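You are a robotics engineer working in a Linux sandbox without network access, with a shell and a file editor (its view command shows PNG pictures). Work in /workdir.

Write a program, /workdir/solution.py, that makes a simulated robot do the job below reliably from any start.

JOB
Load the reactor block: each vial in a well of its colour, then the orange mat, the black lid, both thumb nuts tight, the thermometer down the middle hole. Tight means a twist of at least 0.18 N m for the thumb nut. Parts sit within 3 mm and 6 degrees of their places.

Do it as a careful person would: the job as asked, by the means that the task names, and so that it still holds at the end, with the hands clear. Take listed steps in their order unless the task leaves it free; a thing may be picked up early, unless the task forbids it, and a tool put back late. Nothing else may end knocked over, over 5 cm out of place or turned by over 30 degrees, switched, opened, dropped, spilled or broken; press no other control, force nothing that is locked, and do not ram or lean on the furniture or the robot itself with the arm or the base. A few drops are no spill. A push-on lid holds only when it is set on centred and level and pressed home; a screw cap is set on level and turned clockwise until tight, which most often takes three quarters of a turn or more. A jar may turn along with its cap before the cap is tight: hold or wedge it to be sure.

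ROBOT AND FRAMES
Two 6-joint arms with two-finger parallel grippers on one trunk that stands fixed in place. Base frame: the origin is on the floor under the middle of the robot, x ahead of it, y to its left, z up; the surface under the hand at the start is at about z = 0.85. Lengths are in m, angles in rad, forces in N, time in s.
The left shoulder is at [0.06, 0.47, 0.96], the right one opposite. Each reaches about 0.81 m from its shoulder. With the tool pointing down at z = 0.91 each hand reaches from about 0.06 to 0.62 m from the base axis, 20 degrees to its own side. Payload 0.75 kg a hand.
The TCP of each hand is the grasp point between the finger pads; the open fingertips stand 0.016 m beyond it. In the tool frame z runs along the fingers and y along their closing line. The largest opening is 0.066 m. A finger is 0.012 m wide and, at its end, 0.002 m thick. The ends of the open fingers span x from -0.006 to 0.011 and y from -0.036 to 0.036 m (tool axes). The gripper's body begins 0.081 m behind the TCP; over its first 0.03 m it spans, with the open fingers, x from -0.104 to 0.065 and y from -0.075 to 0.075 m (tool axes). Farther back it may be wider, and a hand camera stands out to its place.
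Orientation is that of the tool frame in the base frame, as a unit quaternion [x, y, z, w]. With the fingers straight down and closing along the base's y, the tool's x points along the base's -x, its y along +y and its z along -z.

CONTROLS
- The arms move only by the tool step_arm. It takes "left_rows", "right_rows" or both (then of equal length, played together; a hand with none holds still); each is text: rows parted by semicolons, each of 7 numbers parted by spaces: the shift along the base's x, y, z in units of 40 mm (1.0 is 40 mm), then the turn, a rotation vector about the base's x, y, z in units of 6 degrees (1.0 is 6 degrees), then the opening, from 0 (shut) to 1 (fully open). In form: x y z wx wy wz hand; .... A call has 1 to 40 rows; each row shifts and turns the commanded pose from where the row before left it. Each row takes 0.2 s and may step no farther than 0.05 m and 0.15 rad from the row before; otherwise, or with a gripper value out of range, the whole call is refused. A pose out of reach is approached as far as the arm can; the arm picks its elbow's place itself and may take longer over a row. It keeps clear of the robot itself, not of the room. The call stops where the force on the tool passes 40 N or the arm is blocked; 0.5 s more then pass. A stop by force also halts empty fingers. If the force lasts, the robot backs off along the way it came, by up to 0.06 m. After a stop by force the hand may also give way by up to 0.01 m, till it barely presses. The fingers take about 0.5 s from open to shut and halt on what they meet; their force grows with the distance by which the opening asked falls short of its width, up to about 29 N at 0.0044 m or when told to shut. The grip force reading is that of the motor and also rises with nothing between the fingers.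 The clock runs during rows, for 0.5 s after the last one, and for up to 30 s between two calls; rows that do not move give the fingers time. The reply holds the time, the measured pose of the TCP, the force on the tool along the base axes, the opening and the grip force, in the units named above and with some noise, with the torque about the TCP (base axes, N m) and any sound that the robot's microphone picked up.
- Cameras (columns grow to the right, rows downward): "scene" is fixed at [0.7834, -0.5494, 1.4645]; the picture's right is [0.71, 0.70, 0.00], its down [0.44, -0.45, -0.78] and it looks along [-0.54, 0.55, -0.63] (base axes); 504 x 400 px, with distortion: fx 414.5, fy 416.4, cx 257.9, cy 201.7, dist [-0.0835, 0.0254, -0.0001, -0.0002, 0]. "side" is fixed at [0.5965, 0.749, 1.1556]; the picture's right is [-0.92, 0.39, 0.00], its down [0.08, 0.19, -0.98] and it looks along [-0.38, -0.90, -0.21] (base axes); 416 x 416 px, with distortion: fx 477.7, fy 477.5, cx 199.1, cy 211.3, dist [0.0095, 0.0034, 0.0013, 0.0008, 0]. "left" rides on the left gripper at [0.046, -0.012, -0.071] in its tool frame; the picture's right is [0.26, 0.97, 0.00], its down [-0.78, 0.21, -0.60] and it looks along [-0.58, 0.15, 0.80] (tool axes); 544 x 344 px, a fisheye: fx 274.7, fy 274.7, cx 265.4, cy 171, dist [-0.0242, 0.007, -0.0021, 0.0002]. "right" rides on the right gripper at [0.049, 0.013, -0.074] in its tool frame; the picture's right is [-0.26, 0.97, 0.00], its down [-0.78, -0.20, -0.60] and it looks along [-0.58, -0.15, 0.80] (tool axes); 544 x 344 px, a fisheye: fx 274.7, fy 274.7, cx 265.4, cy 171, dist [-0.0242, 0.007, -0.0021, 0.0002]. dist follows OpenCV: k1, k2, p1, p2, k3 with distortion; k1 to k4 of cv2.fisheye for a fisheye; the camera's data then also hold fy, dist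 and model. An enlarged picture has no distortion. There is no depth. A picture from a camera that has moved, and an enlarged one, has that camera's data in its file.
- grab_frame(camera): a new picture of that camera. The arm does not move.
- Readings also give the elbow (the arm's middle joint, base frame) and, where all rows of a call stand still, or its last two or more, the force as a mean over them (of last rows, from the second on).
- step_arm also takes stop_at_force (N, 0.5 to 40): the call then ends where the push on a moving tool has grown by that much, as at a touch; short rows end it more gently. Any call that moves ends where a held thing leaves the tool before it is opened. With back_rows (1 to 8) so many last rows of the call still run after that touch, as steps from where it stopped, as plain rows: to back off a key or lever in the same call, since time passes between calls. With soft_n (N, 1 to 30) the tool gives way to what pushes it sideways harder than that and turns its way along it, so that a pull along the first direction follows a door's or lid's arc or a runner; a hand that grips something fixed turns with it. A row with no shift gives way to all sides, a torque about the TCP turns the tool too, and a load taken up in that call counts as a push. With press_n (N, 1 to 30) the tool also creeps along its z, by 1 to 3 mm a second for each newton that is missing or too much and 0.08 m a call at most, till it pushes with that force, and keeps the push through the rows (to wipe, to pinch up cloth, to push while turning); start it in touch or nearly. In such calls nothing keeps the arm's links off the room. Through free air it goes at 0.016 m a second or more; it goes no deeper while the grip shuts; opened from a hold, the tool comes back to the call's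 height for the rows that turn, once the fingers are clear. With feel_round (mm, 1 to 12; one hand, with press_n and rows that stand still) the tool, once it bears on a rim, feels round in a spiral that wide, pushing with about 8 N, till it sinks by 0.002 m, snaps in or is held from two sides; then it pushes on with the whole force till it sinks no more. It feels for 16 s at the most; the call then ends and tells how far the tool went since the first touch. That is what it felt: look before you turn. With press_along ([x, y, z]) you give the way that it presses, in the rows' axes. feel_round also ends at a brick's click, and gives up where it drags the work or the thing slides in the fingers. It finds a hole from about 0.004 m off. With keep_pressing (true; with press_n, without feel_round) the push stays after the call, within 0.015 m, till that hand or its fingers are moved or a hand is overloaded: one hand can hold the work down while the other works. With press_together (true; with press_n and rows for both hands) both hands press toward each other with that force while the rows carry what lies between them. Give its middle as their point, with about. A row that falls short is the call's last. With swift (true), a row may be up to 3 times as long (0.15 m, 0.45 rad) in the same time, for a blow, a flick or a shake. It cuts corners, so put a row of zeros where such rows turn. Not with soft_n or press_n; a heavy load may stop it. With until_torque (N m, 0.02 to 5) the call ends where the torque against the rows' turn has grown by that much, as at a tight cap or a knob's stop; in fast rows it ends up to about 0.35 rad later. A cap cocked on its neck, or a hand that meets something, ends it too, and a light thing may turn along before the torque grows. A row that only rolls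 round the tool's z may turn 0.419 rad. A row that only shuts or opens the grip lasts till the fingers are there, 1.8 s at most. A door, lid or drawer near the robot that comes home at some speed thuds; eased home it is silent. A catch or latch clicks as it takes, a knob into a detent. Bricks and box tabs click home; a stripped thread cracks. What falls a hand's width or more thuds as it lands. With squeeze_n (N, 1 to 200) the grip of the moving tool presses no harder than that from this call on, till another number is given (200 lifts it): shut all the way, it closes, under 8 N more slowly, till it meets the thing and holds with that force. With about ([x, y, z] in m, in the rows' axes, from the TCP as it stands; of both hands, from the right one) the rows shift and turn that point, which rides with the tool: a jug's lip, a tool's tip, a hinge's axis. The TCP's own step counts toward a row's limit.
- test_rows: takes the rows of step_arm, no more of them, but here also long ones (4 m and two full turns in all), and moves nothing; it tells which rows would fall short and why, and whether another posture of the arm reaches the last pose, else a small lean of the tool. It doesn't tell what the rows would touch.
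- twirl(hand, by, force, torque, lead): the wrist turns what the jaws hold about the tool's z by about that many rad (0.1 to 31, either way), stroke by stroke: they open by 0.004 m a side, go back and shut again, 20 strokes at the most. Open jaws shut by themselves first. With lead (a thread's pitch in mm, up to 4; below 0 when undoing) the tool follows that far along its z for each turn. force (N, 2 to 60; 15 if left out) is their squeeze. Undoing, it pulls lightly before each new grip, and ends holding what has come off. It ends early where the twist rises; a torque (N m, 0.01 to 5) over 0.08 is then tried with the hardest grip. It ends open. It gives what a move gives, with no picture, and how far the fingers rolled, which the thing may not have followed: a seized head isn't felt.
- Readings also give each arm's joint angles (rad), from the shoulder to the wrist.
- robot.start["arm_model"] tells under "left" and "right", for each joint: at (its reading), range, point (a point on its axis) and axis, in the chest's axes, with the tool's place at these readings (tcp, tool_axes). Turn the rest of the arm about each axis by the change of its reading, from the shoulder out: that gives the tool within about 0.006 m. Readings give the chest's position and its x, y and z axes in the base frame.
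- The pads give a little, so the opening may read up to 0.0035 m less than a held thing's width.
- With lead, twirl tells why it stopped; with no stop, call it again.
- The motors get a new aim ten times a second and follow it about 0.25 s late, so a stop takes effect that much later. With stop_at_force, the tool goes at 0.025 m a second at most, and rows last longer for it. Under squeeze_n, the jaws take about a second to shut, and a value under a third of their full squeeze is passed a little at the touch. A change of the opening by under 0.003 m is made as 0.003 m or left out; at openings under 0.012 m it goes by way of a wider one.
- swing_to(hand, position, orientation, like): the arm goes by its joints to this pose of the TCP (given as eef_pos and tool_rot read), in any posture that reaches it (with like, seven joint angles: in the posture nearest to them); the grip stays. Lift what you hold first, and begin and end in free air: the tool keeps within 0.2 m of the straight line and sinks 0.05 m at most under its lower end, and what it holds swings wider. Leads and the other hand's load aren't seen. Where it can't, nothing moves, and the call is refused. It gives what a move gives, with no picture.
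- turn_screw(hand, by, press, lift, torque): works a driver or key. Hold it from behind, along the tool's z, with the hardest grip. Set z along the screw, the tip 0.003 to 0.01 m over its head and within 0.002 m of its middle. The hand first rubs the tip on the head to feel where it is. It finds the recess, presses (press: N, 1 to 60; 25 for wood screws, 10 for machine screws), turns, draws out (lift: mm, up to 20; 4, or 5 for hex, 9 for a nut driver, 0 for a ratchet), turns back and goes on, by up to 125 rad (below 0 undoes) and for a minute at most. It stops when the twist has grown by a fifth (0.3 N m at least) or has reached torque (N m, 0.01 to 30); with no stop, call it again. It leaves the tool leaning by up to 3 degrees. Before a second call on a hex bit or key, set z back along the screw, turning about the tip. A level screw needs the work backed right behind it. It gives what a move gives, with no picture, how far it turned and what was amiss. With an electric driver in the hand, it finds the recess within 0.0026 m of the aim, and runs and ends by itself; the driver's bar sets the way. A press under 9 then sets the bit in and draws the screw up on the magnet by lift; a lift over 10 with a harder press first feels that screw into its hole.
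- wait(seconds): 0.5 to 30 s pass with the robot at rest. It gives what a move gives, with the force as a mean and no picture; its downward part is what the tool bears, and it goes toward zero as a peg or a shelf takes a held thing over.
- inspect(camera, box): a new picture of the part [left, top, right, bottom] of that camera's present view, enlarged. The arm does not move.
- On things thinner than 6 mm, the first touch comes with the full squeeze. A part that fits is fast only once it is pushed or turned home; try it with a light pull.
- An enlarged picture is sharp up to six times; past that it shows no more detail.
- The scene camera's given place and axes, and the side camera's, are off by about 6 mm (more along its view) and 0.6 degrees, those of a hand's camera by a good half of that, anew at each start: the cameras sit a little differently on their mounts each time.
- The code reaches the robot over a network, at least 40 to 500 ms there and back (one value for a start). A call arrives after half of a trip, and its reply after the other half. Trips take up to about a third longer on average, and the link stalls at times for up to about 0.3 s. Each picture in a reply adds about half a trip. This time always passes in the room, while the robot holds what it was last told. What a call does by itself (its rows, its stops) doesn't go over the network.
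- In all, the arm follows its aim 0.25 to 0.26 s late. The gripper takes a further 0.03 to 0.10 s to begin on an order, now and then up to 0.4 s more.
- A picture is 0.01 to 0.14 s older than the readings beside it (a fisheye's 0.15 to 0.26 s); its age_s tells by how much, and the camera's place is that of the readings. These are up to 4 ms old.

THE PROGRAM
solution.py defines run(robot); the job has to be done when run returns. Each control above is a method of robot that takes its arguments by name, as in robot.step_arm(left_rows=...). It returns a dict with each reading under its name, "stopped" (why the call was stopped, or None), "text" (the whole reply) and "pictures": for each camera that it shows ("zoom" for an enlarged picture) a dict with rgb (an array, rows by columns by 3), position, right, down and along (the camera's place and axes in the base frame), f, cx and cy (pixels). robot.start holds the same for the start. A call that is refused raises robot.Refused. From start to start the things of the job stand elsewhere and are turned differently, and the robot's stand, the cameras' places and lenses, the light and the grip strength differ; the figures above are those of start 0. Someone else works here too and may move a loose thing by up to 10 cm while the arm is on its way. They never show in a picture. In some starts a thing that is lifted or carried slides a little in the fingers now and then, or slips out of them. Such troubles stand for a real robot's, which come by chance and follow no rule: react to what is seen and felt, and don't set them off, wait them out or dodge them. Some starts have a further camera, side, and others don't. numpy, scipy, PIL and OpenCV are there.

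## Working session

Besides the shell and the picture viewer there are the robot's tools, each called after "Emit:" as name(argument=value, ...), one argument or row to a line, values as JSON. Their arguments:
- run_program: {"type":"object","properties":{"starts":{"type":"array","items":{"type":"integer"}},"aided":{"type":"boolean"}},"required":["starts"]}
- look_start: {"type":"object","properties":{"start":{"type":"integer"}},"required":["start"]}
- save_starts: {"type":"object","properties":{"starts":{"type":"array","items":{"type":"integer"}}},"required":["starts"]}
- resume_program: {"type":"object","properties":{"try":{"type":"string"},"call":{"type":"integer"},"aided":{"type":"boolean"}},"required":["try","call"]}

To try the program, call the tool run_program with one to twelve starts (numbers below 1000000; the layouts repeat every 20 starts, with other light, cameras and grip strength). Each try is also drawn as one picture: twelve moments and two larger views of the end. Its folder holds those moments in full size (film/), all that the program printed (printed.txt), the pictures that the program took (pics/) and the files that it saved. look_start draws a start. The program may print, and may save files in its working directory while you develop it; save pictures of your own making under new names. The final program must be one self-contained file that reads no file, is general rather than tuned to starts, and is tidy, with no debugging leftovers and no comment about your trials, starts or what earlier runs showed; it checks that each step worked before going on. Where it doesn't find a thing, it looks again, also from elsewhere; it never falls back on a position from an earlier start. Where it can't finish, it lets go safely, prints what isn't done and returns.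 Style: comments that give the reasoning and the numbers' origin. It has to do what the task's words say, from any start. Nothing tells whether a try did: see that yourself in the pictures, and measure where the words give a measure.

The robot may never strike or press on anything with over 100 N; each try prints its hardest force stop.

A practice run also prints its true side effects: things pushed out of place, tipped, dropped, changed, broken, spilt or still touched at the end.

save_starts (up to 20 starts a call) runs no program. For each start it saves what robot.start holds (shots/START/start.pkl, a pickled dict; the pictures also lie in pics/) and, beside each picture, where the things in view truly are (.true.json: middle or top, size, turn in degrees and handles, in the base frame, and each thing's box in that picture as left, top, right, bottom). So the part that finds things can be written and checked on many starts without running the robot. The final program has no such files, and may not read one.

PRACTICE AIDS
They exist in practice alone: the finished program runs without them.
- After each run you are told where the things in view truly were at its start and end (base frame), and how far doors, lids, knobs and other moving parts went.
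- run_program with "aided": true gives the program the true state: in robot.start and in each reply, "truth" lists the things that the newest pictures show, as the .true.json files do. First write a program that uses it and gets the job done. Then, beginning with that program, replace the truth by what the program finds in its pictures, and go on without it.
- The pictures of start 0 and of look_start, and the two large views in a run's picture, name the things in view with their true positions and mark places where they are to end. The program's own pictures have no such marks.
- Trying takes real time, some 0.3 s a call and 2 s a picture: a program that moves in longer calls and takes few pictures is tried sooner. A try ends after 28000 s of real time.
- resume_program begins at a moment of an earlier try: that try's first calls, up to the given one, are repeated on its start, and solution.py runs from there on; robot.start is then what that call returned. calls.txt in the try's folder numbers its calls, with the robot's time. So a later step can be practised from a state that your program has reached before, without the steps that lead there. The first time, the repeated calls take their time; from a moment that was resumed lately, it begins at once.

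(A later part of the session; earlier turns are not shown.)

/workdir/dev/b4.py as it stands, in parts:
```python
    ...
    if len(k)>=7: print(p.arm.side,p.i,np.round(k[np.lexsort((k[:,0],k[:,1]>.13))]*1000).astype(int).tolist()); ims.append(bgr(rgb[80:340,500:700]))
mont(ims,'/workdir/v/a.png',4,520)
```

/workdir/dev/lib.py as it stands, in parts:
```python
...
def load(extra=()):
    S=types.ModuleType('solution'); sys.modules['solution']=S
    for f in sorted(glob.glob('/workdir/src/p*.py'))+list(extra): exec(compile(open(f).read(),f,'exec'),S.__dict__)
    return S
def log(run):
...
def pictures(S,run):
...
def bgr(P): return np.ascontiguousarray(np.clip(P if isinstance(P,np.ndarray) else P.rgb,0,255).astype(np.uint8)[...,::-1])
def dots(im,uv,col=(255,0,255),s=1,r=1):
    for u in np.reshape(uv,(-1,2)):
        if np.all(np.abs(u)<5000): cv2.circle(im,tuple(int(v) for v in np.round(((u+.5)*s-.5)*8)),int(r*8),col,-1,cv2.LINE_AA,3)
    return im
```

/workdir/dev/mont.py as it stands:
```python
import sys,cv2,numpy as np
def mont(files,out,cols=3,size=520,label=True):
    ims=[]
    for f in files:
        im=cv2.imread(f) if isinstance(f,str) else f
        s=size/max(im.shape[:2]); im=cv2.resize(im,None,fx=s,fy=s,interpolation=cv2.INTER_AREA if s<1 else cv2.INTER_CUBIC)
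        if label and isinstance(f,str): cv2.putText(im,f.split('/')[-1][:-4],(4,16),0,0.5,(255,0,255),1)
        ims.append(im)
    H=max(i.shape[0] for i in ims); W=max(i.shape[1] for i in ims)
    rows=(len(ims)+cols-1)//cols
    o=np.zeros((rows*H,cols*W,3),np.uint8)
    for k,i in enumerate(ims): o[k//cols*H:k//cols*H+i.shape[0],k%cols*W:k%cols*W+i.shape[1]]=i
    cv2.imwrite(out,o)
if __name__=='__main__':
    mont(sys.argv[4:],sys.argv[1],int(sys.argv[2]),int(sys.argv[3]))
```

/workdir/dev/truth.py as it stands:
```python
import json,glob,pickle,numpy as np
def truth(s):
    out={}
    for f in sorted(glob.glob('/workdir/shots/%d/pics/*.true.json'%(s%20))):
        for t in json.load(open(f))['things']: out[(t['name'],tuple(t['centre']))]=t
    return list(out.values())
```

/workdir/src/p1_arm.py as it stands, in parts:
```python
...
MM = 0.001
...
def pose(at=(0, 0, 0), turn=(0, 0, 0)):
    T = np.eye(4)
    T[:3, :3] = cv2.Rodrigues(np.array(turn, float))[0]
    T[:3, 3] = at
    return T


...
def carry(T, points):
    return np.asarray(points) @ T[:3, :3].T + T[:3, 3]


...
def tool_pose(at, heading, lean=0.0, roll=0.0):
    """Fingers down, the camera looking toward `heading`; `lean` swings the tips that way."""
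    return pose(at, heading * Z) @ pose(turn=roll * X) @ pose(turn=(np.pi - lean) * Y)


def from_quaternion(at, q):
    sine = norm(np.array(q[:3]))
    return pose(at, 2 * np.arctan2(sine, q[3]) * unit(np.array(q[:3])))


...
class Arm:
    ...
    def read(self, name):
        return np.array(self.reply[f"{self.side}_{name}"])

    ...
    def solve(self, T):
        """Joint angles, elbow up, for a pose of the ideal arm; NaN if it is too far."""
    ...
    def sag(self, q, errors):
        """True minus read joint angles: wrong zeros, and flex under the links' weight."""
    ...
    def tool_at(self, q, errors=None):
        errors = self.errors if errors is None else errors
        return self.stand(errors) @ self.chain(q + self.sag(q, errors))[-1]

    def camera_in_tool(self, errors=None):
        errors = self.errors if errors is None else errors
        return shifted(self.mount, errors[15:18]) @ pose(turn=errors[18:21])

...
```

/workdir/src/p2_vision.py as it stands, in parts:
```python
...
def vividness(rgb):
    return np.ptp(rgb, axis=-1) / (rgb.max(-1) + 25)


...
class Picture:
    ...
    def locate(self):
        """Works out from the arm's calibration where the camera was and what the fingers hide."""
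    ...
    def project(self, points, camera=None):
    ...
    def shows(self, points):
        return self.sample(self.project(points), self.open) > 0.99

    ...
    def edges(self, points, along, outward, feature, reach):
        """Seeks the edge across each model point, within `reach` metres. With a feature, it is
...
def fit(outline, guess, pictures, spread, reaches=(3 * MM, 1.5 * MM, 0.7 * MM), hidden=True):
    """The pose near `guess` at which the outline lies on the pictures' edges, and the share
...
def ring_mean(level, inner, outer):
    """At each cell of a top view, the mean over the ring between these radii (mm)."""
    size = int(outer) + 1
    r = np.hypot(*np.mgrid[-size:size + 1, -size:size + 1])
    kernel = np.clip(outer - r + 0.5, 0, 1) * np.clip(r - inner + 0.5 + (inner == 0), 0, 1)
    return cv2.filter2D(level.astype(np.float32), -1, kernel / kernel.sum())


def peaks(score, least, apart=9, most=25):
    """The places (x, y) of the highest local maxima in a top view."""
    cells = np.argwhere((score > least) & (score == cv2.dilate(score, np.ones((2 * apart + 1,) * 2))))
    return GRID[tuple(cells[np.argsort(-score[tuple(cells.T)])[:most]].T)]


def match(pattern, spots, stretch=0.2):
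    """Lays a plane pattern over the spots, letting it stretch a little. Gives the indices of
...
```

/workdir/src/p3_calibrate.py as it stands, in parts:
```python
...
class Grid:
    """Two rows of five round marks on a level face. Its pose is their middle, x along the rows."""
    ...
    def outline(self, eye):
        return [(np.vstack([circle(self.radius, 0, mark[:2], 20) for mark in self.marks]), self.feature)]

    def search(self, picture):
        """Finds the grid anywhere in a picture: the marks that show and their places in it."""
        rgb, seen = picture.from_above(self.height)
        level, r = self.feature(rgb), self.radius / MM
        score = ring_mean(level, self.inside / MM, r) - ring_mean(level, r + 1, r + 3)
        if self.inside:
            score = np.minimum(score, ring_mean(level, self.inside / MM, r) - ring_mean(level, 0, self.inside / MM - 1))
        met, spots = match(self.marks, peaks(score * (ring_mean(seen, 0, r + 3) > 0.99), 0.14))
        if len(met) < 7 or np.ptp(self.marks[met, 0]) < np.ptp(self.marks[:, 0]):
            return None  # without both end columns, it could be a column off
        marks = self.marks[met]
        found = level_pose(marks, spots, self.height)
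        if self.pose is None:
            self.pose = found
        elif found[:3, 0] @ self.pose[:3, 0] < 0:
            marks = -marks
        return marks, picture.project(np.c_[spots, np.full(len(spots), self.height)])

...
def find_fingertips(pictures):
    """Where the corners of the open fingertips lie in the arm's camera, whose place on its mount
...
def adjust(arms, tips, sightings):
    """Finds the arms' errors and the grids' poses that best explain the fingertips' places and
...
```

```bash
cd /workdir && cat > dev/b5.py <<'E'
from lib import *
S=load(); MM=.001
for run in sys.argv[1:]:
    arms,P=pictures(S,run); P=[p for p in P if p.lens is not None and p.i>0]; A=[arms['right'],arms['left']]
    tips=[S.find_fingertips([p for p in P if p.arm is a]) for a in A]
    G=[S.Grid(.03,.03,.885,.01255,S.vividness,.0094),S.Grid(.042,.042,.868,.008,S.darkness,0)]
    for how in(S.Grid.search,S.Grid.search,S.Grid.trace,S.Grid.trace):
        sg=[(p,g,*r) for p in P for g in G if (r:=how(g,p))]; m=S.adjust(A,tips,sg)
        for p in P: p.locate()
        print(run,' '.join('%s%d%s%d:%.1f'%(s[0].arm.side[0],P.index(s[0])%10,'BK'[G.index(s[1])],len(s[2]),x) for s,x in zip(sg,m)))
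    for a in A: print(a.errors/S.ERROR_SIZE)
    ims=[]
    for p in P[8:]:
        im=bgr(p)
        for g in G: dots(im,p.project(S.carry(g.pose,g.marks)))
        ims.append(im)
    mont(ims,'/workdir/v/a.png',3,544)
E
python3 dev/b5.py 009_start65 009_start152
```

```text
009_start65 r2B8:1.9 r3B9:1.0 r4B10:0.8 r4K10:0.9 r5B9:4.5 r5K9:105.1 r6K9:0.8 r9K10:0.9 l0K10:0.7 l1K9:0.9 l3K9:1.4 l4K9:0.8
009_start65 r3B10:0.4 r4B10:0.3 r4K10:0.3 r6K9:0.3 r8K9:1.0 r9K10:0.4 l0K10:0.7 l1K9:1.0 l3K9:1.4 l4K9:0.7
009_start65 r0B10:0.1 r1B10:0.2 r1K5:0.2 r2B9:0.1 r2K6:0.5 r3B10:0.2 r4B10:0.1 r5B10:0.4 r6B7:0.2 r6K9:0.4 r7B5:0.1 r7K7:0.3 r8B10:0.2 r8K10:0.3 r9K10:0.3 l0K10:0.4 l1K10:0.9 l3K9:2.3 l4K9:0.8 l8B10:0.6 l9B10:1.0
009_start65 r0B10:0.1 r1B10:0.2 r1K5:0.2 r2B9:0.1 r2K6:0.4 r3B10:0.2 r4B10:0.1 r5B10:0.4 r6B7:0.2 r6K9:0.4 r7B5:0.1 r7K7:0.2 r8B10:0.2 r8K10:0.3 r9K10:0.3 l0K10:0.4 l1K10:1.1 l3K9:3.2 l4B10:0.3 l4K9:0.7 l8B10:0.5 l8K9:0.3 l9B10:1.0
[-0.47  0.17  0.4   0.07  0.95 -0.66 -0.15 -0.58  0.86  1.31  0.06  0.53  1.8   0.19  0.18 -0.14 -0.47 -0.16 -0.21  0.77  0.13]
[-0.42  1.64  4.08 -0.78 -3.35 -1.76 -5.4  -1.65  2.13  3.61 -0.07 -0.5  -2.01  0.37  0.46 -0.17  1.52  0.15  0.64 -3.95 -0.67]
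009_start152 r0B7:0.2 r1B9:0.3 r2B10:0.6 r3B9:0.4 r3K7:20.4 r4B10:0.3 r4K10:125.0 r5B9:0.4 r5K10:12.1 r8B9:0.2 r9B10:0.4 l0K9:1.3 l1K8:1.1 l2K7:2.2 l3K9:0.6 l4K10:1.4 l6K9:1.2 l8K9:1.2 l9K10:1.0
009_start152 r0B9:0.3 r1B9:0.7 r1K9:19.9 r2B9:0.4 r3B10:0.5 r3K9:16.8 r4B10:0.5 r4K10:127.0 r5B9:0.4 r8B9:0.2 r9B10:0.6 r9K8:109.8 l0K8:1.1 l1K8:0.7 l3K8:0.6 l4K10:1.3 l8K9:1.2 l9K10:0.9
009_start152 r0B10:0.0 r1B10:0.1 r2B10:0.1 r3B10:0.2 r4B10:0.1 r5B10:0.2 r7B6:0.2 r8B10:0.1 r9B10:0.1 l0K10:1.1 l1K10:0.6 l2K10:1.6 l3K10:0.4 l4K10:0.6 l6K10:0.5 l9K10:0.7
009_start152 r0B10:0.0 r1B10:0.1 r2B10:0.1 r3B10:0.2 r4B10:0.1 r5B10:0.2 r7B6:0.2 r8B10:0.1 r9B10:0.1 l1K10:0.3 l2K10:1.2 l3K10:0.5 l6K10:0.6
[-1.12 -0.08 -0.14 -1.45 -0.01 -1.91  0.21  0.04  0.92  0.97  0.06 -0.11  0.49 -0.77 -0.09 -0.33 -0.71 -0.41  0.92  0.94  0.21]
[ 0.21 -0.21  0.05 -0.17 -1.76  2.11 -1.25  1.68  2.75  0.88  0.02 -0.   -0.61  0.19 -0.02 -0.78  0.49  0.24  5.79  3.02  1.22]
```

View /workdir/v/a.png

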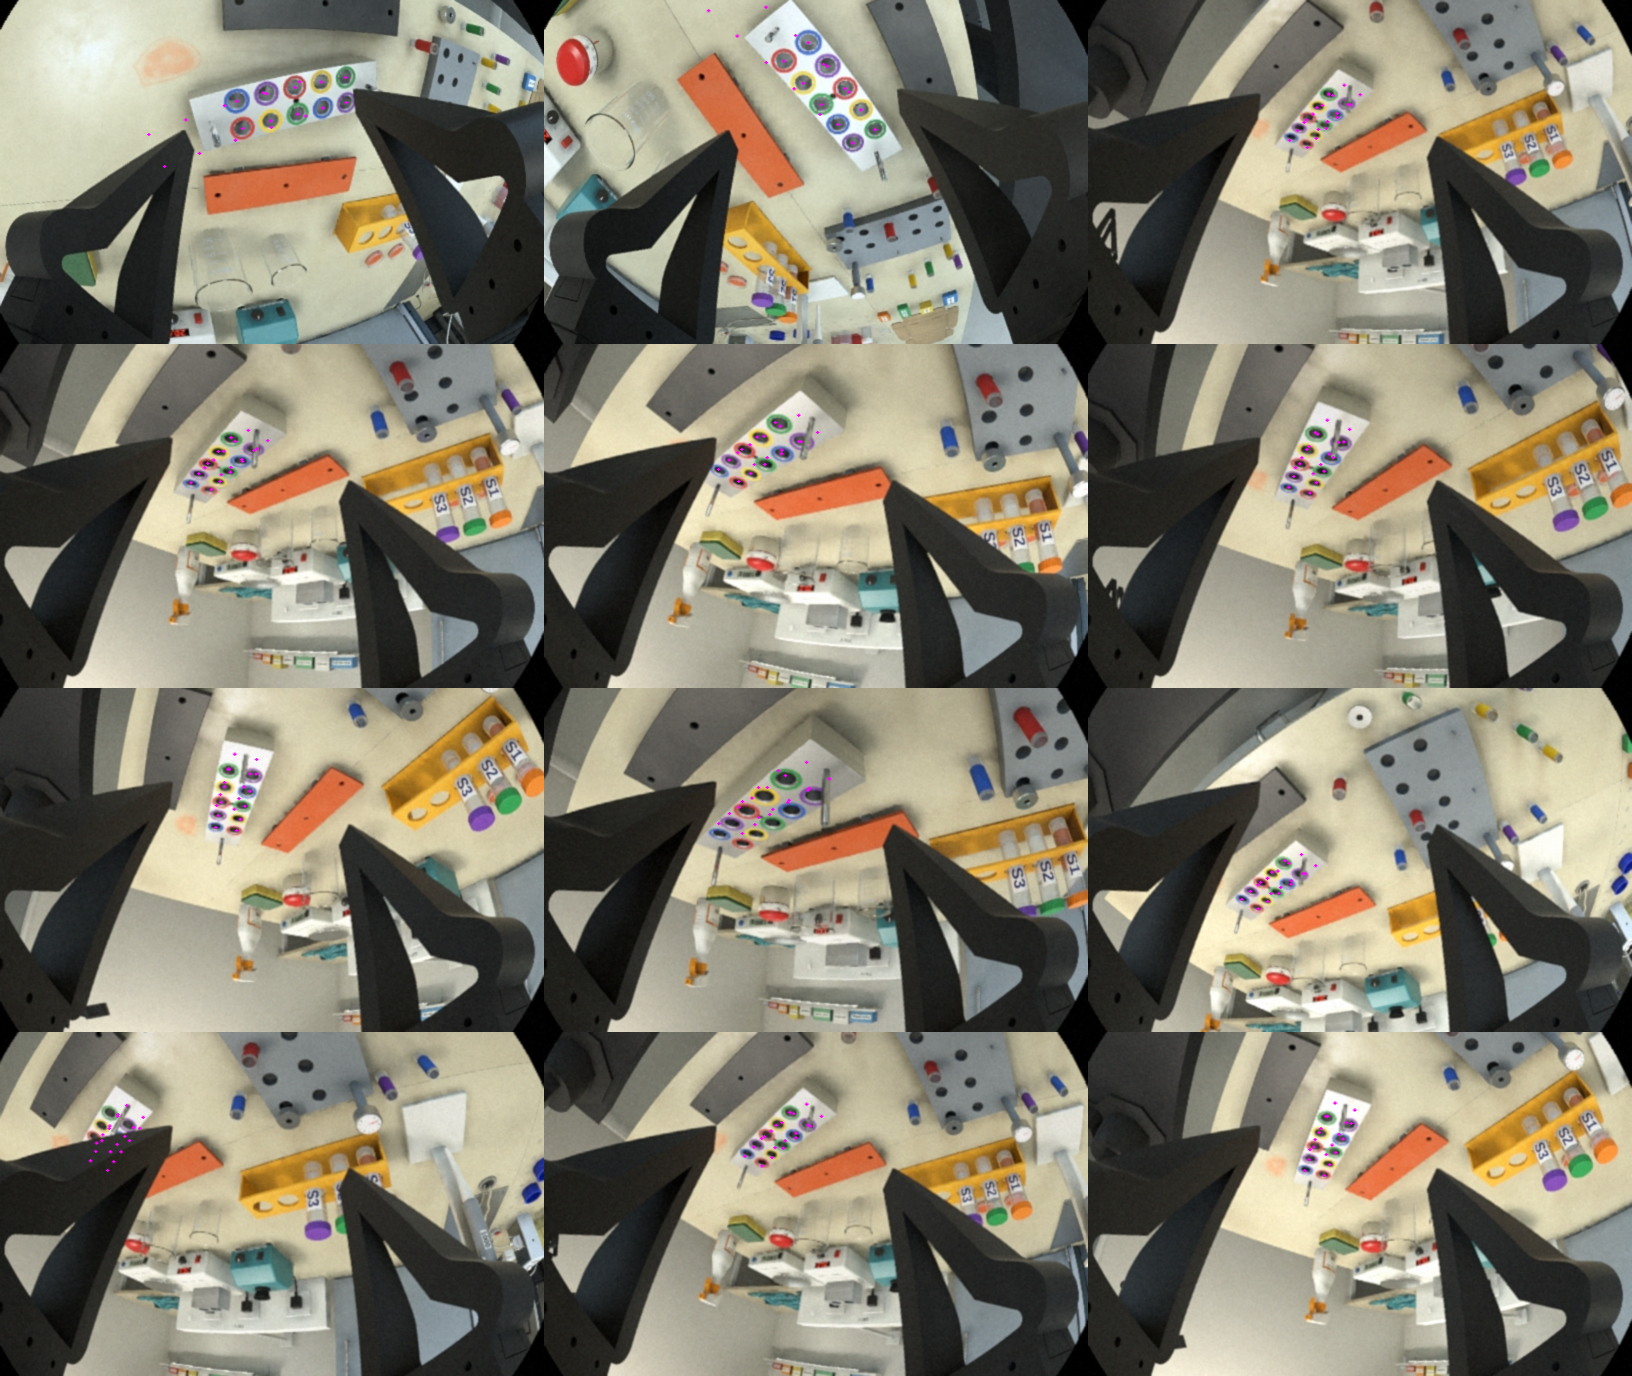

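```bash
cd /workdir && python3 - <<'E'
s=open('src/p3_calibrate.py').read()
s=s.replace("""        met, spots = match(self.marks, peaks(score * (ring_mean(seen, 0, r + 3) > 0.99), 0.14))
""","""        else:  # the block's wells are dark too, but have coloured rims
            score *= ring_mean(vividness(rgb) > 0.35, r, r + 8) < 0.25
        met, spots = match(self.marks, peaks(score * (ring_mean(seen, 0, r + 3) > 0.99), 0.14))
""")
open('src/p3_calibrate.py','w').write(s)
E
cat > dev/b6.py <<'E'
from lib import *
S=load(); MM=.001; out={}
for n in (21,44,86,109,131,173,194,217,238,259):
    run='009_start%d'%n
    arms,P=pictures(S,run); P=[p for p in P if p.lens is not None and p.i>0]; A=[arms['right'],arms['left']]
    tips=[S.find_fingertips([p for p in P if p.arm is a]) for a in A]
    G=[S.Grid(.03,.03,.885,.01255,S.vividness,.0094),S.Grid(.042,.042,.868,.008,S.darkness,0)]
    for how in(S.Grid.search,S.Grid.search,S.Grid.trace,S.Grid.trace):
        sg=[(p,g,*r) for p in P for g in G if (r:=how(g,p))]; m=S.adjust(A,tips,sg)
        for p in P: p.locate()
    print(n,len(sg),np.median(m).round(2),np.sort(m)[-2:],flush=True)
    for a in A: print('   ',np.round(a.errors/S.ERROR_SIZE,1))
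    # raw edge points for the shape study
    E=[]
    for p,g,marks,uv in sg:
        T,_=S.fit(g.outline,g.pose,[p],[.004]*3+[.03]*3); c=g.outline(None)[0][0]; mk=np.repeat(g.marks,20,0)
        e,nr,px,ok=p.edges(S.carry(T,c[:,:3]),c[:,3:6]@T[:3,:3].T,c[:,6:]@T[:3,:3].T,g.feature,.001)
        ok&=p.shows(S.carry(T,c[:,:3]))&(abs(np.sum((p.project(S.carry(T,c[:,:3]))-e)*nr,1))<1.2)
        E.append((P.index(p),G.index(g),mk[ok],c[ok,6:],e[ok],nr[ok]))
    out[n]=dict(err=[a.errors for a in A],G=[g.pose for g in G],E=E,tips=[(c,uv) for _,c,uv in tips])
pickle.dump(out,open('/workdir/dev/cal9.pkl','wb'))
E
python3 dev/b6.py
```

```text
21 25 0.3 [0.77 2.27]
    [ 0.6  0.  -1.7 -2.1 -1.1  1.1  0.2  2.5  0.4  0.7 -0.   1.   0.6 -0.7  0.2  0.  -0.4  0.1  0.3  1.5 -0.4]
    [ 0.1 -0.1 -0.5  0.1 -1.  -1.6  0.2  0.9 -0.1 -0.   0.  -1.   2.3  1.1  0.9 -0.7  0.6  0.8  0.4 -1.   0.3]
44 26 0.25 [0.36 0.45]
    [ 0.1 -0.2  0.3 -0.5 -0.3  0.   0.  -0.1  0.3  0.8 -0.  -0.2  1.4 -1.2 -0.   0.1 -0.1  0.7 -0.6  0.1 -1. ]
    [-0.1 -0.1  0.1  0.  -0.4 -0.7 -0.1 -0.1 -0.5 -0.2 -0.   0.2  0.4 -0.1  0.1 -0.5 -0.7 -0.7  0.8  2.4  0.3]
86 28 0.29 [0.63 1.62]
    [-0.9  0.3  1.5  2.3 -0.2  1.  -0.2 -2.8 -0.1  2.4  0.  -2.   2.9 -0.2 -0.2  0.6 -0.4  0.3 -0.1  1.2  0. ]
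    [ 0.2  0.1  0.8 -0.8 -0.7 -0.8 -0.2 -1.2  0.4  0.8 -0.   2.   1.  -0.2 -0.3  0.5  0.6 -0.9 -1.8  0.8  0.4]
109 30 0.2 [0.41 0.44]
    [ 0.5 -0.2  0.  -0.  -1.3  0.7 -0.  -0.1  0.6  0.3 -0.1 -0.9  0.5 -1.   0.4  0.  -0.2  0.4  0.  -0.4 -0.7]
    [ 0.9 -0.5  0.9 -1.6  0.4 -0.1  0.1 -0.7  0.4  0.5  0.1  0.9  1.6 -0.6  1.2  1.3 -0.8 -0.4 -1.5  1.   0.1]
131 21 0.28 [0.55 0.59]
    [-0.   0.7 -0.3 -1.3  2.   1.4 -0.3 -0.   0.1  1.5  0.   0.6  1.5  1.2 -0.1  0.4  1.1  0.7 -1.4 -0.7 -0.1]
    [-0.3 -0.3 -0.8 -0.3 -0.3 -0.8 -0.1  1.9  1.6 -2.7 -0.  -0.5  0.7  0.4 -0.9 -0.2  0.1 -1.4  0.6  0.2  1. ]
173 27 0.23 [0.42 0.49]
    [ 0.1 -0.4  0.  -0.6 -0.6  1.9  0.  -0.   0.5  0.7 -0.  -0.5  0.4 -0.9  1.3  0.4 -0.3 -0.1 -0.2  0.  -0. ]
    [ 0.7  0.6 -0.4 -1.9 -0.7  2.  -0.3  0.3 -0.2 -0.1  0.   0.5  1.5 -0.8 -0.7 -0.  -0.2 -0.2  0.1  2.2 -0.1]
194 33 0.26 [0.96 0.98]
    [ 0.4 -0.4  0.6 -0.4 -1.5  0.7  0.   0.   0.6  0.1 -0.   1.3  1.2 -0.1  0.3  0.5  0.3 -0.8 -0.2 -0.4  0.2]
    [-0.1  0.   0.   1.4  0.9  1.  -0.2  0.1  1.5 -1.4  0.  -1.3  1.1  0.3  0.5  0.3 -0.3 -0.3  1.1 -0.4 -1.2]
217 28 0.25 [0.57 0.99]
    [-0.5  0.5  0.4  1.3  1.3  2.7 -0.3 -1.4  0.5  1.1  0.  -0.8  0.1  1.4  0.6  0.1 -0.2 -0.7  0.1  0.2 -0.2]
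    [ 0.3 -0.5  1.4 -1.1  0.2  1.6 -0.1 -1.8  0.9  0.7 -0.   0.8  0.9  1.1  0.8  0.5 -0.4  1.2 -1.1 -0.8 -0.5]
238 29 0.34 [1.   1.46]
    [ 0.1 -1.5 -0.5 -0.9 -0.4 -0.9  0.6  2.   0.3 -2.   0.   0.5 -0.4 -1.8  1.9  0.3 -0.5 -0.8 -0.6  0.9  0.3]
    [-0.8  0.9  0.5  1.7 -0.7  1.2 -0.3 -1.6 -0.4  1.6 -0.  -0.5  1.6  0.1 -2.1  0.5  0.2 -0.9  0.3  0.7 -0.3]
259 27 0.24 [0.55 0.61]
    [ 0.2  0.3  0.2 -0.7 -0.6  1.  -0.2 -0.3 -0.2  0.1 -0.  -0.1  1.9 -1.1 -0.4  0.7  0.5 -0.9 -1.   0.2 -0.8]
    [ 0.2 -0.5 -0.6 -1.1 -1.4 -0.3  0.3  1.6  0.5 -0.9  0.   0.1 -0.3 -0.3  0.2  0.  -0.4 -0.3 -0.7  1.4  0.1]
```

```bash
cd /workdir && cat > dev/b7.py <<'E'
from lib import *
from scipy.optimize import least_squares
S=load(); MM=.001; D=pickle.load(open('/workdir/dev/cal9.pkl','rb')); modes=sys.argv[1].split(',')
for mode in modes:
  C=[];XX=[]
  for n,d in D.items():
    run='009_start%d'%n; L=log(run)
    arms,P=pictures(S,run); P=[p for p in P if p.lens is not None and p.i>0]; A=[arms['right'],arms['left']]
    for k,p in enumerate(P):
        prev=P[k-1].q if k%10 else p.arm.solve(S.tool_pose([0.22,0.52,1.08],0)) if k else p.arm.q
        p.dir=np.sign(p.q-prev)
    cache={}
    def cam(p,e,ex):
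        key=(p,e.tobytes(),ex.tobytes())
        if key not in cache:
            q=p.q.copy(); q0=np.array([0,.1,1.4,0,1.6,0]); q0[0]=-.8*np.sign(p.arm.shoulder[1])
            if 'back' in mode: q=q+ex[:6]*p.dir*.005
            if 'gain' in mode: q=q+ex[6:12]*(p.q-q0)*.02
            if 'quad' in mode: q=q+ex[12:18]*(p.q-q0)**2*.02
            if 'play' in mode: q=q+ex[:6]*.005*np.tanh(p.arm.sag(p.q,np.r_[np.zeros(6),np.ones(4),np.zeros(11)])/.05)
            cache[key]=p.arm.tool_at(q,e)@p.arm.camera_in_tool(e)
        return cache[key]
    def f(x,pr=True):
        e=[x[:21]*S.ERROR_SIZE,x[21:42]*S.ERROR_SIZE]; c=x[48:57]; r=[]; ex=x[57:].reshape(2,-1)
        G=[d['G'][k]@S.pose([x[42+3*k]*.02,x[43+3*k]*.02,c[3]*MM*(k==0)],[0,0,x[44+3*k]*.1]) for k in(0,1)]
        for i,k,mk,o,uv,nr in d['E']:
            X=mk*([1+c[0]/30,1+c[1]/30,1] if k==0 else [1+c[4]/42,1+c[5]/42,1])+o*((12.55+c[2]) if k==0 else (8+c[6]))*MM
            m=np.sum((P[i].project(S.carry(G[k],X),cam(P[i],e[i//10],ex[i//10]))-uv)*nr,1); r.append(m)
        r=np.concatenate(r)
        if not pr: return r
        r=r/.3; r=r/(1+r*r/4)**.25*.3
        t=[8*(P[10*k].project(co+[c[7]*MM,c[8]*MM,0],A[k].camera_in_tool(e[k]))-uv).ravel() for k,(co,uv) in enumerate(d['tips'])]
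        return np.r_[r,np.concatenate(t),x[:48],c*.2,x[57:]]
    x=least_squares(f,np.r_[d['err'][0]/S.ERROR_SIZE,d['err'][1]/S.ERROR_SIZE,np.zeros(15+(36 if mode!='base' else 2))],max_nfev=12,ftol=1e-4).x
    r=f(x,False); C.append(np.r_[x[48:57],np.sqrt(np.mean(r**2)),np.median(abs(r))]); XX+=[x[:21],x[21:42]]
    if mode!='base' and len(C)<4: print('  ',x[57:].reshape(2,3,6).round(1).tolist())
  C=np.array(C); print(mode); print(np.round(C.mean(0),3).tolist()); print(np.round(C.std(0),3).tolist()); XX=np.array(XX); print(XX.mean(0),'\n',XX.std(0),flush=True)
E
(python3 dev/b7.py base,back > /tmp/o1 &  python3 dev/b7.py gain,gainquad > /tmp/o2; wait); cat /tmp/o1 /tmp/o2
```

```text
base
[0.061, -0.092, 0.054, -0.666, -0.022, -0.05, -0.472, -0.66, 0.226, 0.441, 0.258]
[0.087, 0.099, 0.085, 0.581, 0.121, 0.134, 0.15, 0.288, 0.632, 0.09, 0.034]
[ 0.08 -0.05 -0.08 -0.33 -0.31  0.55 -0.01  0.26  0.36  0.12 -0.   -0.    0.53 -0.07  0.11  0.1  -0.02 -0.23  0.1   0.29 -0.17] 
 [0.45 0.6  0.77 1.17 0.88 1.1  0.27 1.42 0.68 1.31 0.04 1.06 0.71 1.11 1.03 0.43 0.41 0.68 0.79 0.97 0.56]
   [[[0.0, 0.6, 1.0, 0.0, 0.6, -0.1], [0.0, 0.0, 0.0, -0.0, 0.0, -0.0], [-0.0, 0.0, -0.0, -0.0, 0.0, 0.0]], [[-0.2, 0.1, -0.9, -0.1, -0.4, 0.0], [0.0, 0.0, 0.0, 0.0, 0.0, 0.0], [0.0, 0.0, 0.0, 0.0, 0.0, 0.0]]]
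   [[[0.0, -0.2, -0.1, 0.1, -0.1, -0.2], [0.0, 0.0, -0.0, -0.0, 0.0, -0.0], [0.0, -0.0, -0.0, 0.0, -0.0, -0.0]], [[-0.1, -0.0, -0.0, -0.1, 0.2, -0.1], [0.0, 0.0, 0.0, 0.0, 0.0, 0.0], [0.0, 0.0, 0.0, 0.0, 0.0, 0.0]]]
   [[[-0.0, 0.2, -0.1, 0.4, 0.1, 0.3], [-0.0, 0.0, -0.0, -0.0, -0.0, -0.0], [-0.0, 0.0, -0.0, -0.0, -0.0, 0.0]], [[0.1, 0.2, -0.1, 0.3, -0.1, 0.3], [0.0, 0.0, 0.0, 0.0, 0.0, 0.0], [0.0, 0.0, 0.0, 0.0, 0.0, 0.0]]]
back
[0.035, -0.108, 0.04, -0.73, -0.029, -0.055, -0.472, -0.52, 0.302, 0.383, 0.229]
[0.099, 0.133, 0.09, 0.426, 0.201, 0.207, 0.147, 0.268, 0.495, 0.066, 0.03]
[ 0.09  0.03  0.13 -0.35 -0.28  0.58 -0.02 -0.17  0.29  0.4  -0.   -0.    0.51 -0.1   0.07  0.14 -0.02 -0.22 -0.07  0.36 -0.15] 
 [0.45 0.44 0.62 1.14 0.88 1.09 0.26 0.95 0.58 0.98 0.04 0.95 0.64 1.03 0.97 0.43 0.4  0.68 0.77 0.77 0.53]
   [[[-0.0, -0.0, -0.0, -0.0, -0.0, 0.0], [-0.2, 0.3, -0.0, -0.2, -0.4, 0.3], [-0.0, -0.0, -0.0, -0.0, -0.0, 0.0]], [[0.0, 0.0, -0.0, -0.0, 0.0, -0.0], [0.3, -0.7, -0.2, -0.8, -0.5, 0.1], [0.0, 0.0, 0.0, 0.0, 0.0, 0.0]]]
   [[[-0.0, -0.0, 0.0, 0.0, 0.0, -0.0], [0.1, 0.1, 0.0, -0.1, -0.0, -0.0], [0.0, 0.0, 0.0, -0.0, 0.0, 0.0]], [[0.0, -0.0, 0.0, 0.0, -0.0, 0.0], [-0.3, -0.6, 0.6, 0.2, 0.7, -0.1], [0.0, 0.0, 0.0, 0.0, 0.0, 0.0]]]
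   [[[-0.0, 0.0, 0.0, -0.0, 0.0, -0.0], [0.2, 0.9, 0.2, 0.4, 0.1, 0.2], [0.0, -0.0, -0.0, -0.0, 0.0, 0.0]], [[0.0, 0.0, -0.0, 0.0, -0.0, -0.0], [0.5, 1.5, -0.0, -0.3, -0.1, 0.0], [0.0, 0.0, 0.0, 0.0, 0.0, 0.0]]]
gain
[0.14, -0.018, 0.086, -0.638, 0.083, 0.065, -0.446, -0.438, 0.193, 0.395, 0.236]
[0.275, 0.302, 0.128, 0.493, 0.409, 0.428, 0.2, 0.497, 0.744, 0.083, 0.027]
[ 0.07 -0.18  0.1  -0.33 -0.25  0.55  0.24 -0.13 -0.09  0.11 -0.    0.    0.66 -0.05  0.19  0.14 -0.03 -0.23  0.12  0.26 -0.19] 
 [0.47 0.85 0.79 1.17 0.87 1.12 0.97 1.53 1.51 1.49 0.04 0.93 0.85 0.89 0.77 0.44 0.4  0.67 0.74 0.87 0.54]
   [[[-0.0, -0.0, -0.0, -0.0, -0.0, -0.0], [0.1, 0.6, 0.8, -0.0, 0.3, 0.1], [-0.1, -0.4, 0.2, -0.1, -0.3, -0.4]], [[0.0, 0.0, -0.0, 0.0, -0.0, 0.0], [0.2, -0.2, -0.5, -0.7, 0.2, -0.0], [2.8, 2.7, -1.8, -0.6, 1.3, 0.1]]]
   [[[0.0, 0.0, 0.0, 0.0, -0.0, 0.0], [0.1, -0.5, -0.3, -0.3, -0.3, 0.0], [-0.6, 0.4, -0.2, 0.5, 0.4, -0.1]], [[-0.0, -0.0, -0.0, 0.0, -0.0, 0.0], [-0.4, -0.4, -0.3, -0.0, 0.6, -0.1], [0.1, 0.5, -0.5, 0.1, 0.9, -0.1]]]
   [[[-0.0, 0.0, -0.0, 0.0, -0.0, 0.0], [-0.4, -0.1, -0.4, -0.1, -0.0, 0.2], [2.1, -1.1, 1.0, 1.4, -0.6, 0.1]], [[-0.0, 0.0, 0.0, 0.0, -0.0, 0.0], [-0.2, 0.2, -0.1, -0.5, -0.1, 0.0], [0.6, 0.1, 0.2, -1.2, -0.2, 0.1]]]
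gainquad
[0.09, -0.057, 0.064, -0.773, 0.023, 0.016, -0.455, -0.459, 0.254, 0.336, 0.208]
[0.226, 0.253, 0.092, 0.341, 0.367, 0.383, 0.203, 0.474, 0.679, 0.035, 0.022]
[ 0.08 -0.19 -0.03 -0.34 -0.28  0.53  0.12  0.21 -0.31 -0.08  0.   -0.    0.48 -0.07  0.24  0.13 -0.02 -0.24  0.16  0.33 -0.17] 
 [0.49 0.38 0.74 1.16 0.86 1.14 0.54 1.28 0.77 1.05 0.05 0.53 0.65 0.66 0.85 0.44 0.39 0.67 0.79 0.83 0.57]
```

```bash
cd /workdir && sed -i "s/if 'play' in mode: q=q+ex\[:6\]/if 'play' in mode: q=q+ex[6:12]/; s/if mode!='base' and len(C)<4: print('  ',x\[57:\].reshape(2,3,6).round(1).tolist())/print('  ',n,C[-1][-2].round(2),x[57:].reshape(2,3,6)[:,1 if mode=='play' else 0].round(1).tolist())/" dev/b7.py; (python3 dev/b7.py play > /tmp/o1 &  python3 dev/b7.py back > /tmp/o2; wait); cat /tmp/o1 /tmp/o2
```

```text
   21 0.58 [[0.0, -0.4, -0.6, -0.4, -0.1, -0.0], [-0.0, 0.0, -0.0, -0.2, 1.0, 0.0]]
   44 0.36 [[0.0, -0.0, 0.0, 0.1, 0.0, -0.0], [-0.0, 0.0, 0.0, -0.1, 2.0, 0.0]]
   86 0.41 [[-0.0, 0.1, 0.0, 0.5, 0.1, 0.0], [-0.0, 0.0, 0.2, 0.6, -0.2, 0.0]]
   109 0.32 [[0.0, -0.0, 0.0, 0.2, -0.2, -0.0], [0.0, 0.1, 0.3, 0.2, -0.3, 0.0]]
   131 0.34 [[0.0, 0.1, -0.0, -0.1, -0.2, -0.0], [-0.0, -0.0, -0.1, -0.2, -3.6, 0.0]]
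   173 0.37 [[0.0, -0.2, -0.1, 0.4, -0.0, 0.0], [-0.0, -0.0, -0.2, -0.1, -0.0, 0.0]]
   194 0.47 [[0.0, -0.1, -0.0, 0.1, 0.1, 0.0], [0.0, -0.0, 0.0, 0.5, 0.2, 0.0]]
   217 0.41 [[-0.0, 0.2, 0.3, 0.4, -0.2, -0.0], [0.0, -0.1, 0.1, -0.1, 0.5, 0.0]]
   238 0.45 [[-0.0, 0.1, 0.0, 0.1, 1.0, 0.0], [0.0, 0.4, 0.4, -0.0, -0.1, 0.0]]
   259 0.38 [[0.0, 0.0, 0.1, -0.1, -0.2, -0.0], [0.0, 0.0, -0.1, -0.1, -0.2, 0.0]]
play
[0.05, -0.105, 0.046, -0.747, -0.058, -0.086, -0.475, -0.636, 0.327, 0.409, 0.244]
[0.078, 0.085, 0.076, 0.445, 0.107, 0.131, 0.153, 0.398, 0.638, 0.071, 0.026]
[ 0.08 -0.06  0.01 -0.32 -0.31  0.54  0.    0.14  0.13  0.22 -0.   -0.    0.47  0.03  0.2   0.12  0.02 -0.23  0.01  0.12 -0.21] 
 [0.44 0.44 0.75 1.16 0.9  1.11 0.24 1.42 1.15 1.36 0.04 0.9  0.76 0.94 0.97 0.46 0.4  0.68 0.8  0.92 0.54]
   21 0.52 [[0.0, 0.6, 1.0, 0.0, 0.6, -0.1], [-0.2, 0.1, -0.9, -0.1, -0.4, 0.0]]
   44 0.33 [[0.0, -0.2, -0.1, 0.1, -0.1, -0.2], [-0.1, -0.0, -0.0, -0.1, 0.2, -0.1]]
   86 0.36 [[-0.0, 0.2, -0.1, 0.4, 0.1, 0.3], [0.1, 0.2, -0.1, 0.3, -0.1, 0.3]]
   109 0.32 [[0.0, -0.0, -0.1, 0.1, -0.1, 0.1], [0.0, -0.1, -0.2, 0.1, -0.0, 0.2]]
   131 0.28 [[0.2, 0.5, 0.7, -0.2, 0.5, 0.1], [0.2, 0.0, 0.5, 0.3, 0.8, -0.8]]
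   173 0.37 [[-0.0, -0.1, -0.1, 0.1, -0.1, -0.3], [0.0, 0.1, 0.2, -0.0, -0.2, -0.0]]
   194 0.42 [[0.1, -0.0, 0.1, 0.1, 0.0, -0.1], [0.2, -0.8, -0.5, 0.0, -0.2, -0.3]]
   217 0.41 [[0.0, 0.1, 0.1, 0.1, -0.0, -0.1], [-0.0, 0.1, 0.3, -0.4, -0.0, -0.3]]
   238 0.44 [[0.1, -1.2, -2.7, -0.0, -2.1, -0.0], [0.1, -0.6, -0.5, 0.3, 0.1, 0.3]]
   259 0.35 [[0.1, -0.1, 0.2, -0.0, 0.1, -0.1], [0.1, 0.1, 0.4, 0.0, 0.1, -0.3]]
back
[0.035, -0.108, 0.04, -0.73, -0.029, -0.055, -0.472, -0.52, 0.302, 0.383, 0.229]
[0.099, 0.133, 0.09, 0.426, 0.201, 0.207, 0.147, 0.268, 0.495, 0.066, 0.03]
[ 0.09  0.03  0.13 -0.35 -0.28  0.58 -0.02 -0.17  0.29  0.4  -0.   -0.    0.51 -0.1   0.07  0.14 -0.02 -0.22 -0.07  0.36 -0.15] 
 [0.45 0.44 0.62 1.14 0.88 1.09 0.26 0.95 0.58 0.98 0.04 0.95 0.64 1.03 0.97 0.43 0.4  0.68 0.77 0.77 0.53]
```

```bash
cd /workdir && cat > dev/b8.py <<'E'
from lib import *
S=load(); MM=.001; D=pickle.load(open('/workdir/dev/cal9.pkl','rb'))
for n in (21,238):
    d=D[n]; run='009_start%d'%n; L=log(run)
    arms,P=pictures(S,run); P=[p for p in P if p.lens is not None and p.i>0]; A=[arms['right'],arms['left']]
    for a,e in zip(A,d['err']): a.errors=e
    for k,p in enumerate(P):
        p.locate(); r=L[p.i-1][2]; h=p.arm.side; q=p.arm.solve(S.from_quaternion(r[h+'_eef_pos'],r[h+'_tool_rot'])); o=[]
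        for i,g,mk,oo,uv,nr in d['E']:
            if i==k: m=np.sum((p.project(S.carry(d['G'][g],mk+oo*(.01255,.0076)[g]))-uv)*nr,1); o.append('BK'[g]+str(np.linalg.lstsq(nr,m,rcond=None)[0].round(1)))
        print(n,k,p.q,'moved',((p.q-q)*1000).round(0),'age',L[p.i][2]['pictures'][h]['age_s'],'dt %.1f'%(r['time']-L[p.i-2][2].get('time',0)),len(L[p.i-1][1][h+'_rows'].split(';')),*o)
E
python3 dev/b8.py | cut -c1-150
```

```text
21 0 [0.79 0.32 0.82 0.   2.01 0.45] moved [ 0.  3. -6. -1.  5. -1.] age 0.211 dt 2.2 8 B[0.3 0.5]
21 1 [ 0.96  0.73  0.5  -0.19  2.08  1.26] moved [-0.  3. -6. -0.  4. -1.] age 0.223 dt 9.7 10 B[-0.2 -0.6]
21 2 [ 0.66 -0.    1.84  0.2   0.96  0.62] moved [ 1.  0. -0.  0. -0.  1.] age 0.198 dt 14.3 18 B[-0.   0.2]
21 3 [ 0.71  0.41  1.09  0.    1.65 -0.34] moved [ 0.  4. -6.  0.  3. -1.] age 0.202 dt 17.6 12 B[0.  0.5]
21 4 [ 0.85  0.38  1.09 -0.24  1.61 -1.08] moved [  1.   6. -10.  -0.   5.  -2.] age 0.218 dt 21.6 15 B[ 0.1 -0.3]
21 5 [ 0.75 -0.2   2.07 -0.03  0.73  0.06] moved [ 1.  4. -4. -1.  1.  1.] age 0.203 dt 25.4 14 B[ 0.3 -0.1] K[-0.1 -0. ]
21 6 [ 1.27  0.45  0.77 -0.08  1.81  0.5 ] moved [-0.  4. -6. -1.  3. -2.] age 0.2 dt 29.9 18 B[-0.2 -0.3]
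21 7 [ 1.    0.45  0.83 -0.12  1.57  0.37] moved [-1.  3. -6.  2.  1. -2.] age 0.207 dt 32.0 7 K[-0.8  1. ]
21 8 [1.02 0.7  0.48 0.2  1.71 0.75] moved [  0.   8. -15.  -0.   7.   1.] age 0.204 dt 34.1 7 B[-0.   0.4] K[ 0.1 -0.1]
21 9 [ 1.01  0.46  0.84  0.06  1.56 -0.21] moved [ -1.   8. -14.   2.   6.  -2.] age 0.203 dt 37.0 11 K[0.1 0.2]
21 10 [-0.8   0.45  0.76 -0.11  2.08 -0.61] moved [ 1.  1. -1. -2.  0.  0.] age 0.228 dt 4.4 19 K[ 0.1 -0.2]
21 11 [-0.9   0.66  0.78 -0.01  1.96 -1.6 ] moved [-1. -3.  6. -1. -4. -1.] age 0.237 dt 49.4 11 K[-0.8  0.2]
21 12 [-0.77 -0.13  1.98 -0.15  0.93 -0.74] moved [-1. -0.  3.  0. -5.  0.] age 0.24 dt 53.4 17 B[0.1 0.1] K[-0.5 -0.1]
21 13 [-0.79  0.24  1.4  -0.01  1.51  0.27] moved [ 1.  2. -3. -0. -2.  1.] age 0.227 dt 56.8 12 B[ 0.2 -0.7] K[-0.2 -0.3]
21 14 [-0.94  0.23  1.35  0.24  1.52  0.96] moved [  2.   6. -10.  -3.   3.   5.] age 0.238 dt 60.2 14 B[-0.3 -0. ] K[-0.2  0.1]
21 15 [-0.89 -0.32  2.19  0.13  0.75 -0.26] moved [ 2.  2.  0. -3. -3.  4.] age 0.216 dt 63.8 13 K[0.2 0.2]
21 16 [-0.64  0.03  1.65 -0.09  1.8  -0.31] moved [ 0.  0.  0. -1. -2.  0.] age 0.226 dt 66.8 12
21 17 [-0.43  0.27  1.24 -0.02  1.71 -0.25] moved [ 0.  1. -1. -1. -0.  1.] age 0.223 dt 69.1 8 K[0.2 0.8]
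21 18 [-0.91  0.53  0.8  -0.27  1.6  -0.69] moved [ 0.  1.  1. -0. -4.  2.] age 0.241 dt 71.8 10 B[-0.  -0.3] K[0.7 0.2]
21 19 [-0.94  0.47  0.75 -0.07  1.69  0.28] moved [  2.   6. -10.  -2.   6.   1.] age 0.241 dt 74.8 11 B[0.3 3.2]
238 0 [0.79 0.33 0.8  0.   2.01 0.45] moved [-2.  3. -3.  1.  1. -1.] age 0.181 dt 2.4 8 B[-0.8 -0.3]
238 1 [ 0.95  0.74  0.51 -0.2   2.07  1.26] moved [-1. -1.  1.  2. -0. -1.] age 0.174 dt 9.9 10 B[ 2.1 -0. ] K[0.8 0.6]
238 2 [ 0.67 -0.01  1.84  0.2   0.95  0.64] moved [-1.  2. -2.  3. -1. -2.] age 0.168 dt 14.4 18 B[0.2 0.2] K[-0.8  0.2]
238 3 [ 0.7   0.41  1.09  0.01  1.65 -0.35] moved [-2.  5. -6.  1.  2. -2.] age 0.197 dt 17.7 12 B[ 0.2 -0.5] K[ 0.3 -1.2]
238 4 [ 0.77  0.72  0.5  -0.24  1.85 -1.22] moved [ -1.  14. -26.  -3.  12.  -6.] age 0.17 dt 20.6 10 B[0.1 0.4]
238 5 [ 0.66 -0.04  1.94  0.03  0.71 -0.04] moved [-3.  4. -5.  6.  6. -8.] age 0.167 dt 25.0 18 B[-0.3  0.6]
238 6 [ 1.04  0.55  0.59 -0.05  1.88  0.35] moved [ -2.   6. -11.   2.   7.  -1.] age 0.179 dt 29.3 18 B[0.2 0.1] K[0.2 0. ]
238 7 [ 0.82  0.42  0.88 -0.09  1.46  0.23] moved [-2.  3. -4.  3.  2. -2.] age 0.189 dt 31.3 7 K[-0.1 -0.2]
238 8 [0.86 0.53 0.69 0.11 1.61 0.39] moved [-1.  5. -6.  0.  3. -1.] age 0.18 dt 33.0 5 B[-0.2 -0.1] K[ 0.1 -0.2]
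238 9 [ 0.77  0.43  0.9   0.11  1.5  -0.32] moved [ -2.   7. -11.   2.   5.  -3.] age 0.181 dt 35.5 9 B[-0.1 -0.1] K[0.1 0.2]
238 10 [-0.82  0.59  0.42  0.04  2.06 -0.39] moved [-0.  4. -7. -0.  2.  1.] age 0.233 dt 4.8 21 K[0.4 0.5]
238 11 [-1.03  0.47  0.99  0.32  1.63 -0.94] moved [-0.  1. -3.  2.  3.  0.] age 0.223 dt 47.2 9 B[-0. -0.] K[-0.1  0. ]
238 12 [-0.66  0.29  1.43 -0.17  1.07 -0.66] moved [-1.  0. -0.  2.  0. -1.] age 0.237 dt 49.6 9 B[ 0.  -0.1] K[-0.2  0. ]
238 13 [-0.69  0.7   0.59 -0.02  1.79  0.33] moved [ -2.   6. -11.   2.   3.  -2.] age 0.216 dt 52.9 12 K[-0.  -0.2]
238 14 [-0.68  0.63  0.6   0.03  1.79  0.9 ] moved [ -2.   5. -10.  -1.   3.   0.] age 0.216 dt 55.1 8 B[-0.1  0.1] K[ 0.1 -0.2]
238 15 [-0.73  0.05  1.8   0.02  0.75 -0.05] moved [-1.  1. -3.  3.  1. -4.] age 0.228 dt 59.0 16 K[-0.1 -0.6]
238 16 [-0.58  0.52  0.93 -0.08  2.03 -0.26] moved [-0.  1. -1.  0. -0.  1.] age 0.227 dt 62.5 14
238 17 [-0.45  0.68  0.5   0.01  1.92 -0.22] moved [-1.  2. -4.  2.  2. -1.] age 0.217 dt 64.7 8 K[-0.3 -0.3]
238 18 [-0.92  0.6   0.52 -0.06  1.69 -0.37] moved [ -1.   7. -15.   2.   7.  -3.] age 0.217 dt 67.4 10 B[ 0.6 -0.7] K[-0.7 -0.3]
238 19 [-0.82  0.4   0.87 -0.1   1.49  0.25] moved [ -2.   5. -12.   2.   7.  -2.] age 0.208 dt 69.6 8 B[0.2 1. ]
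```

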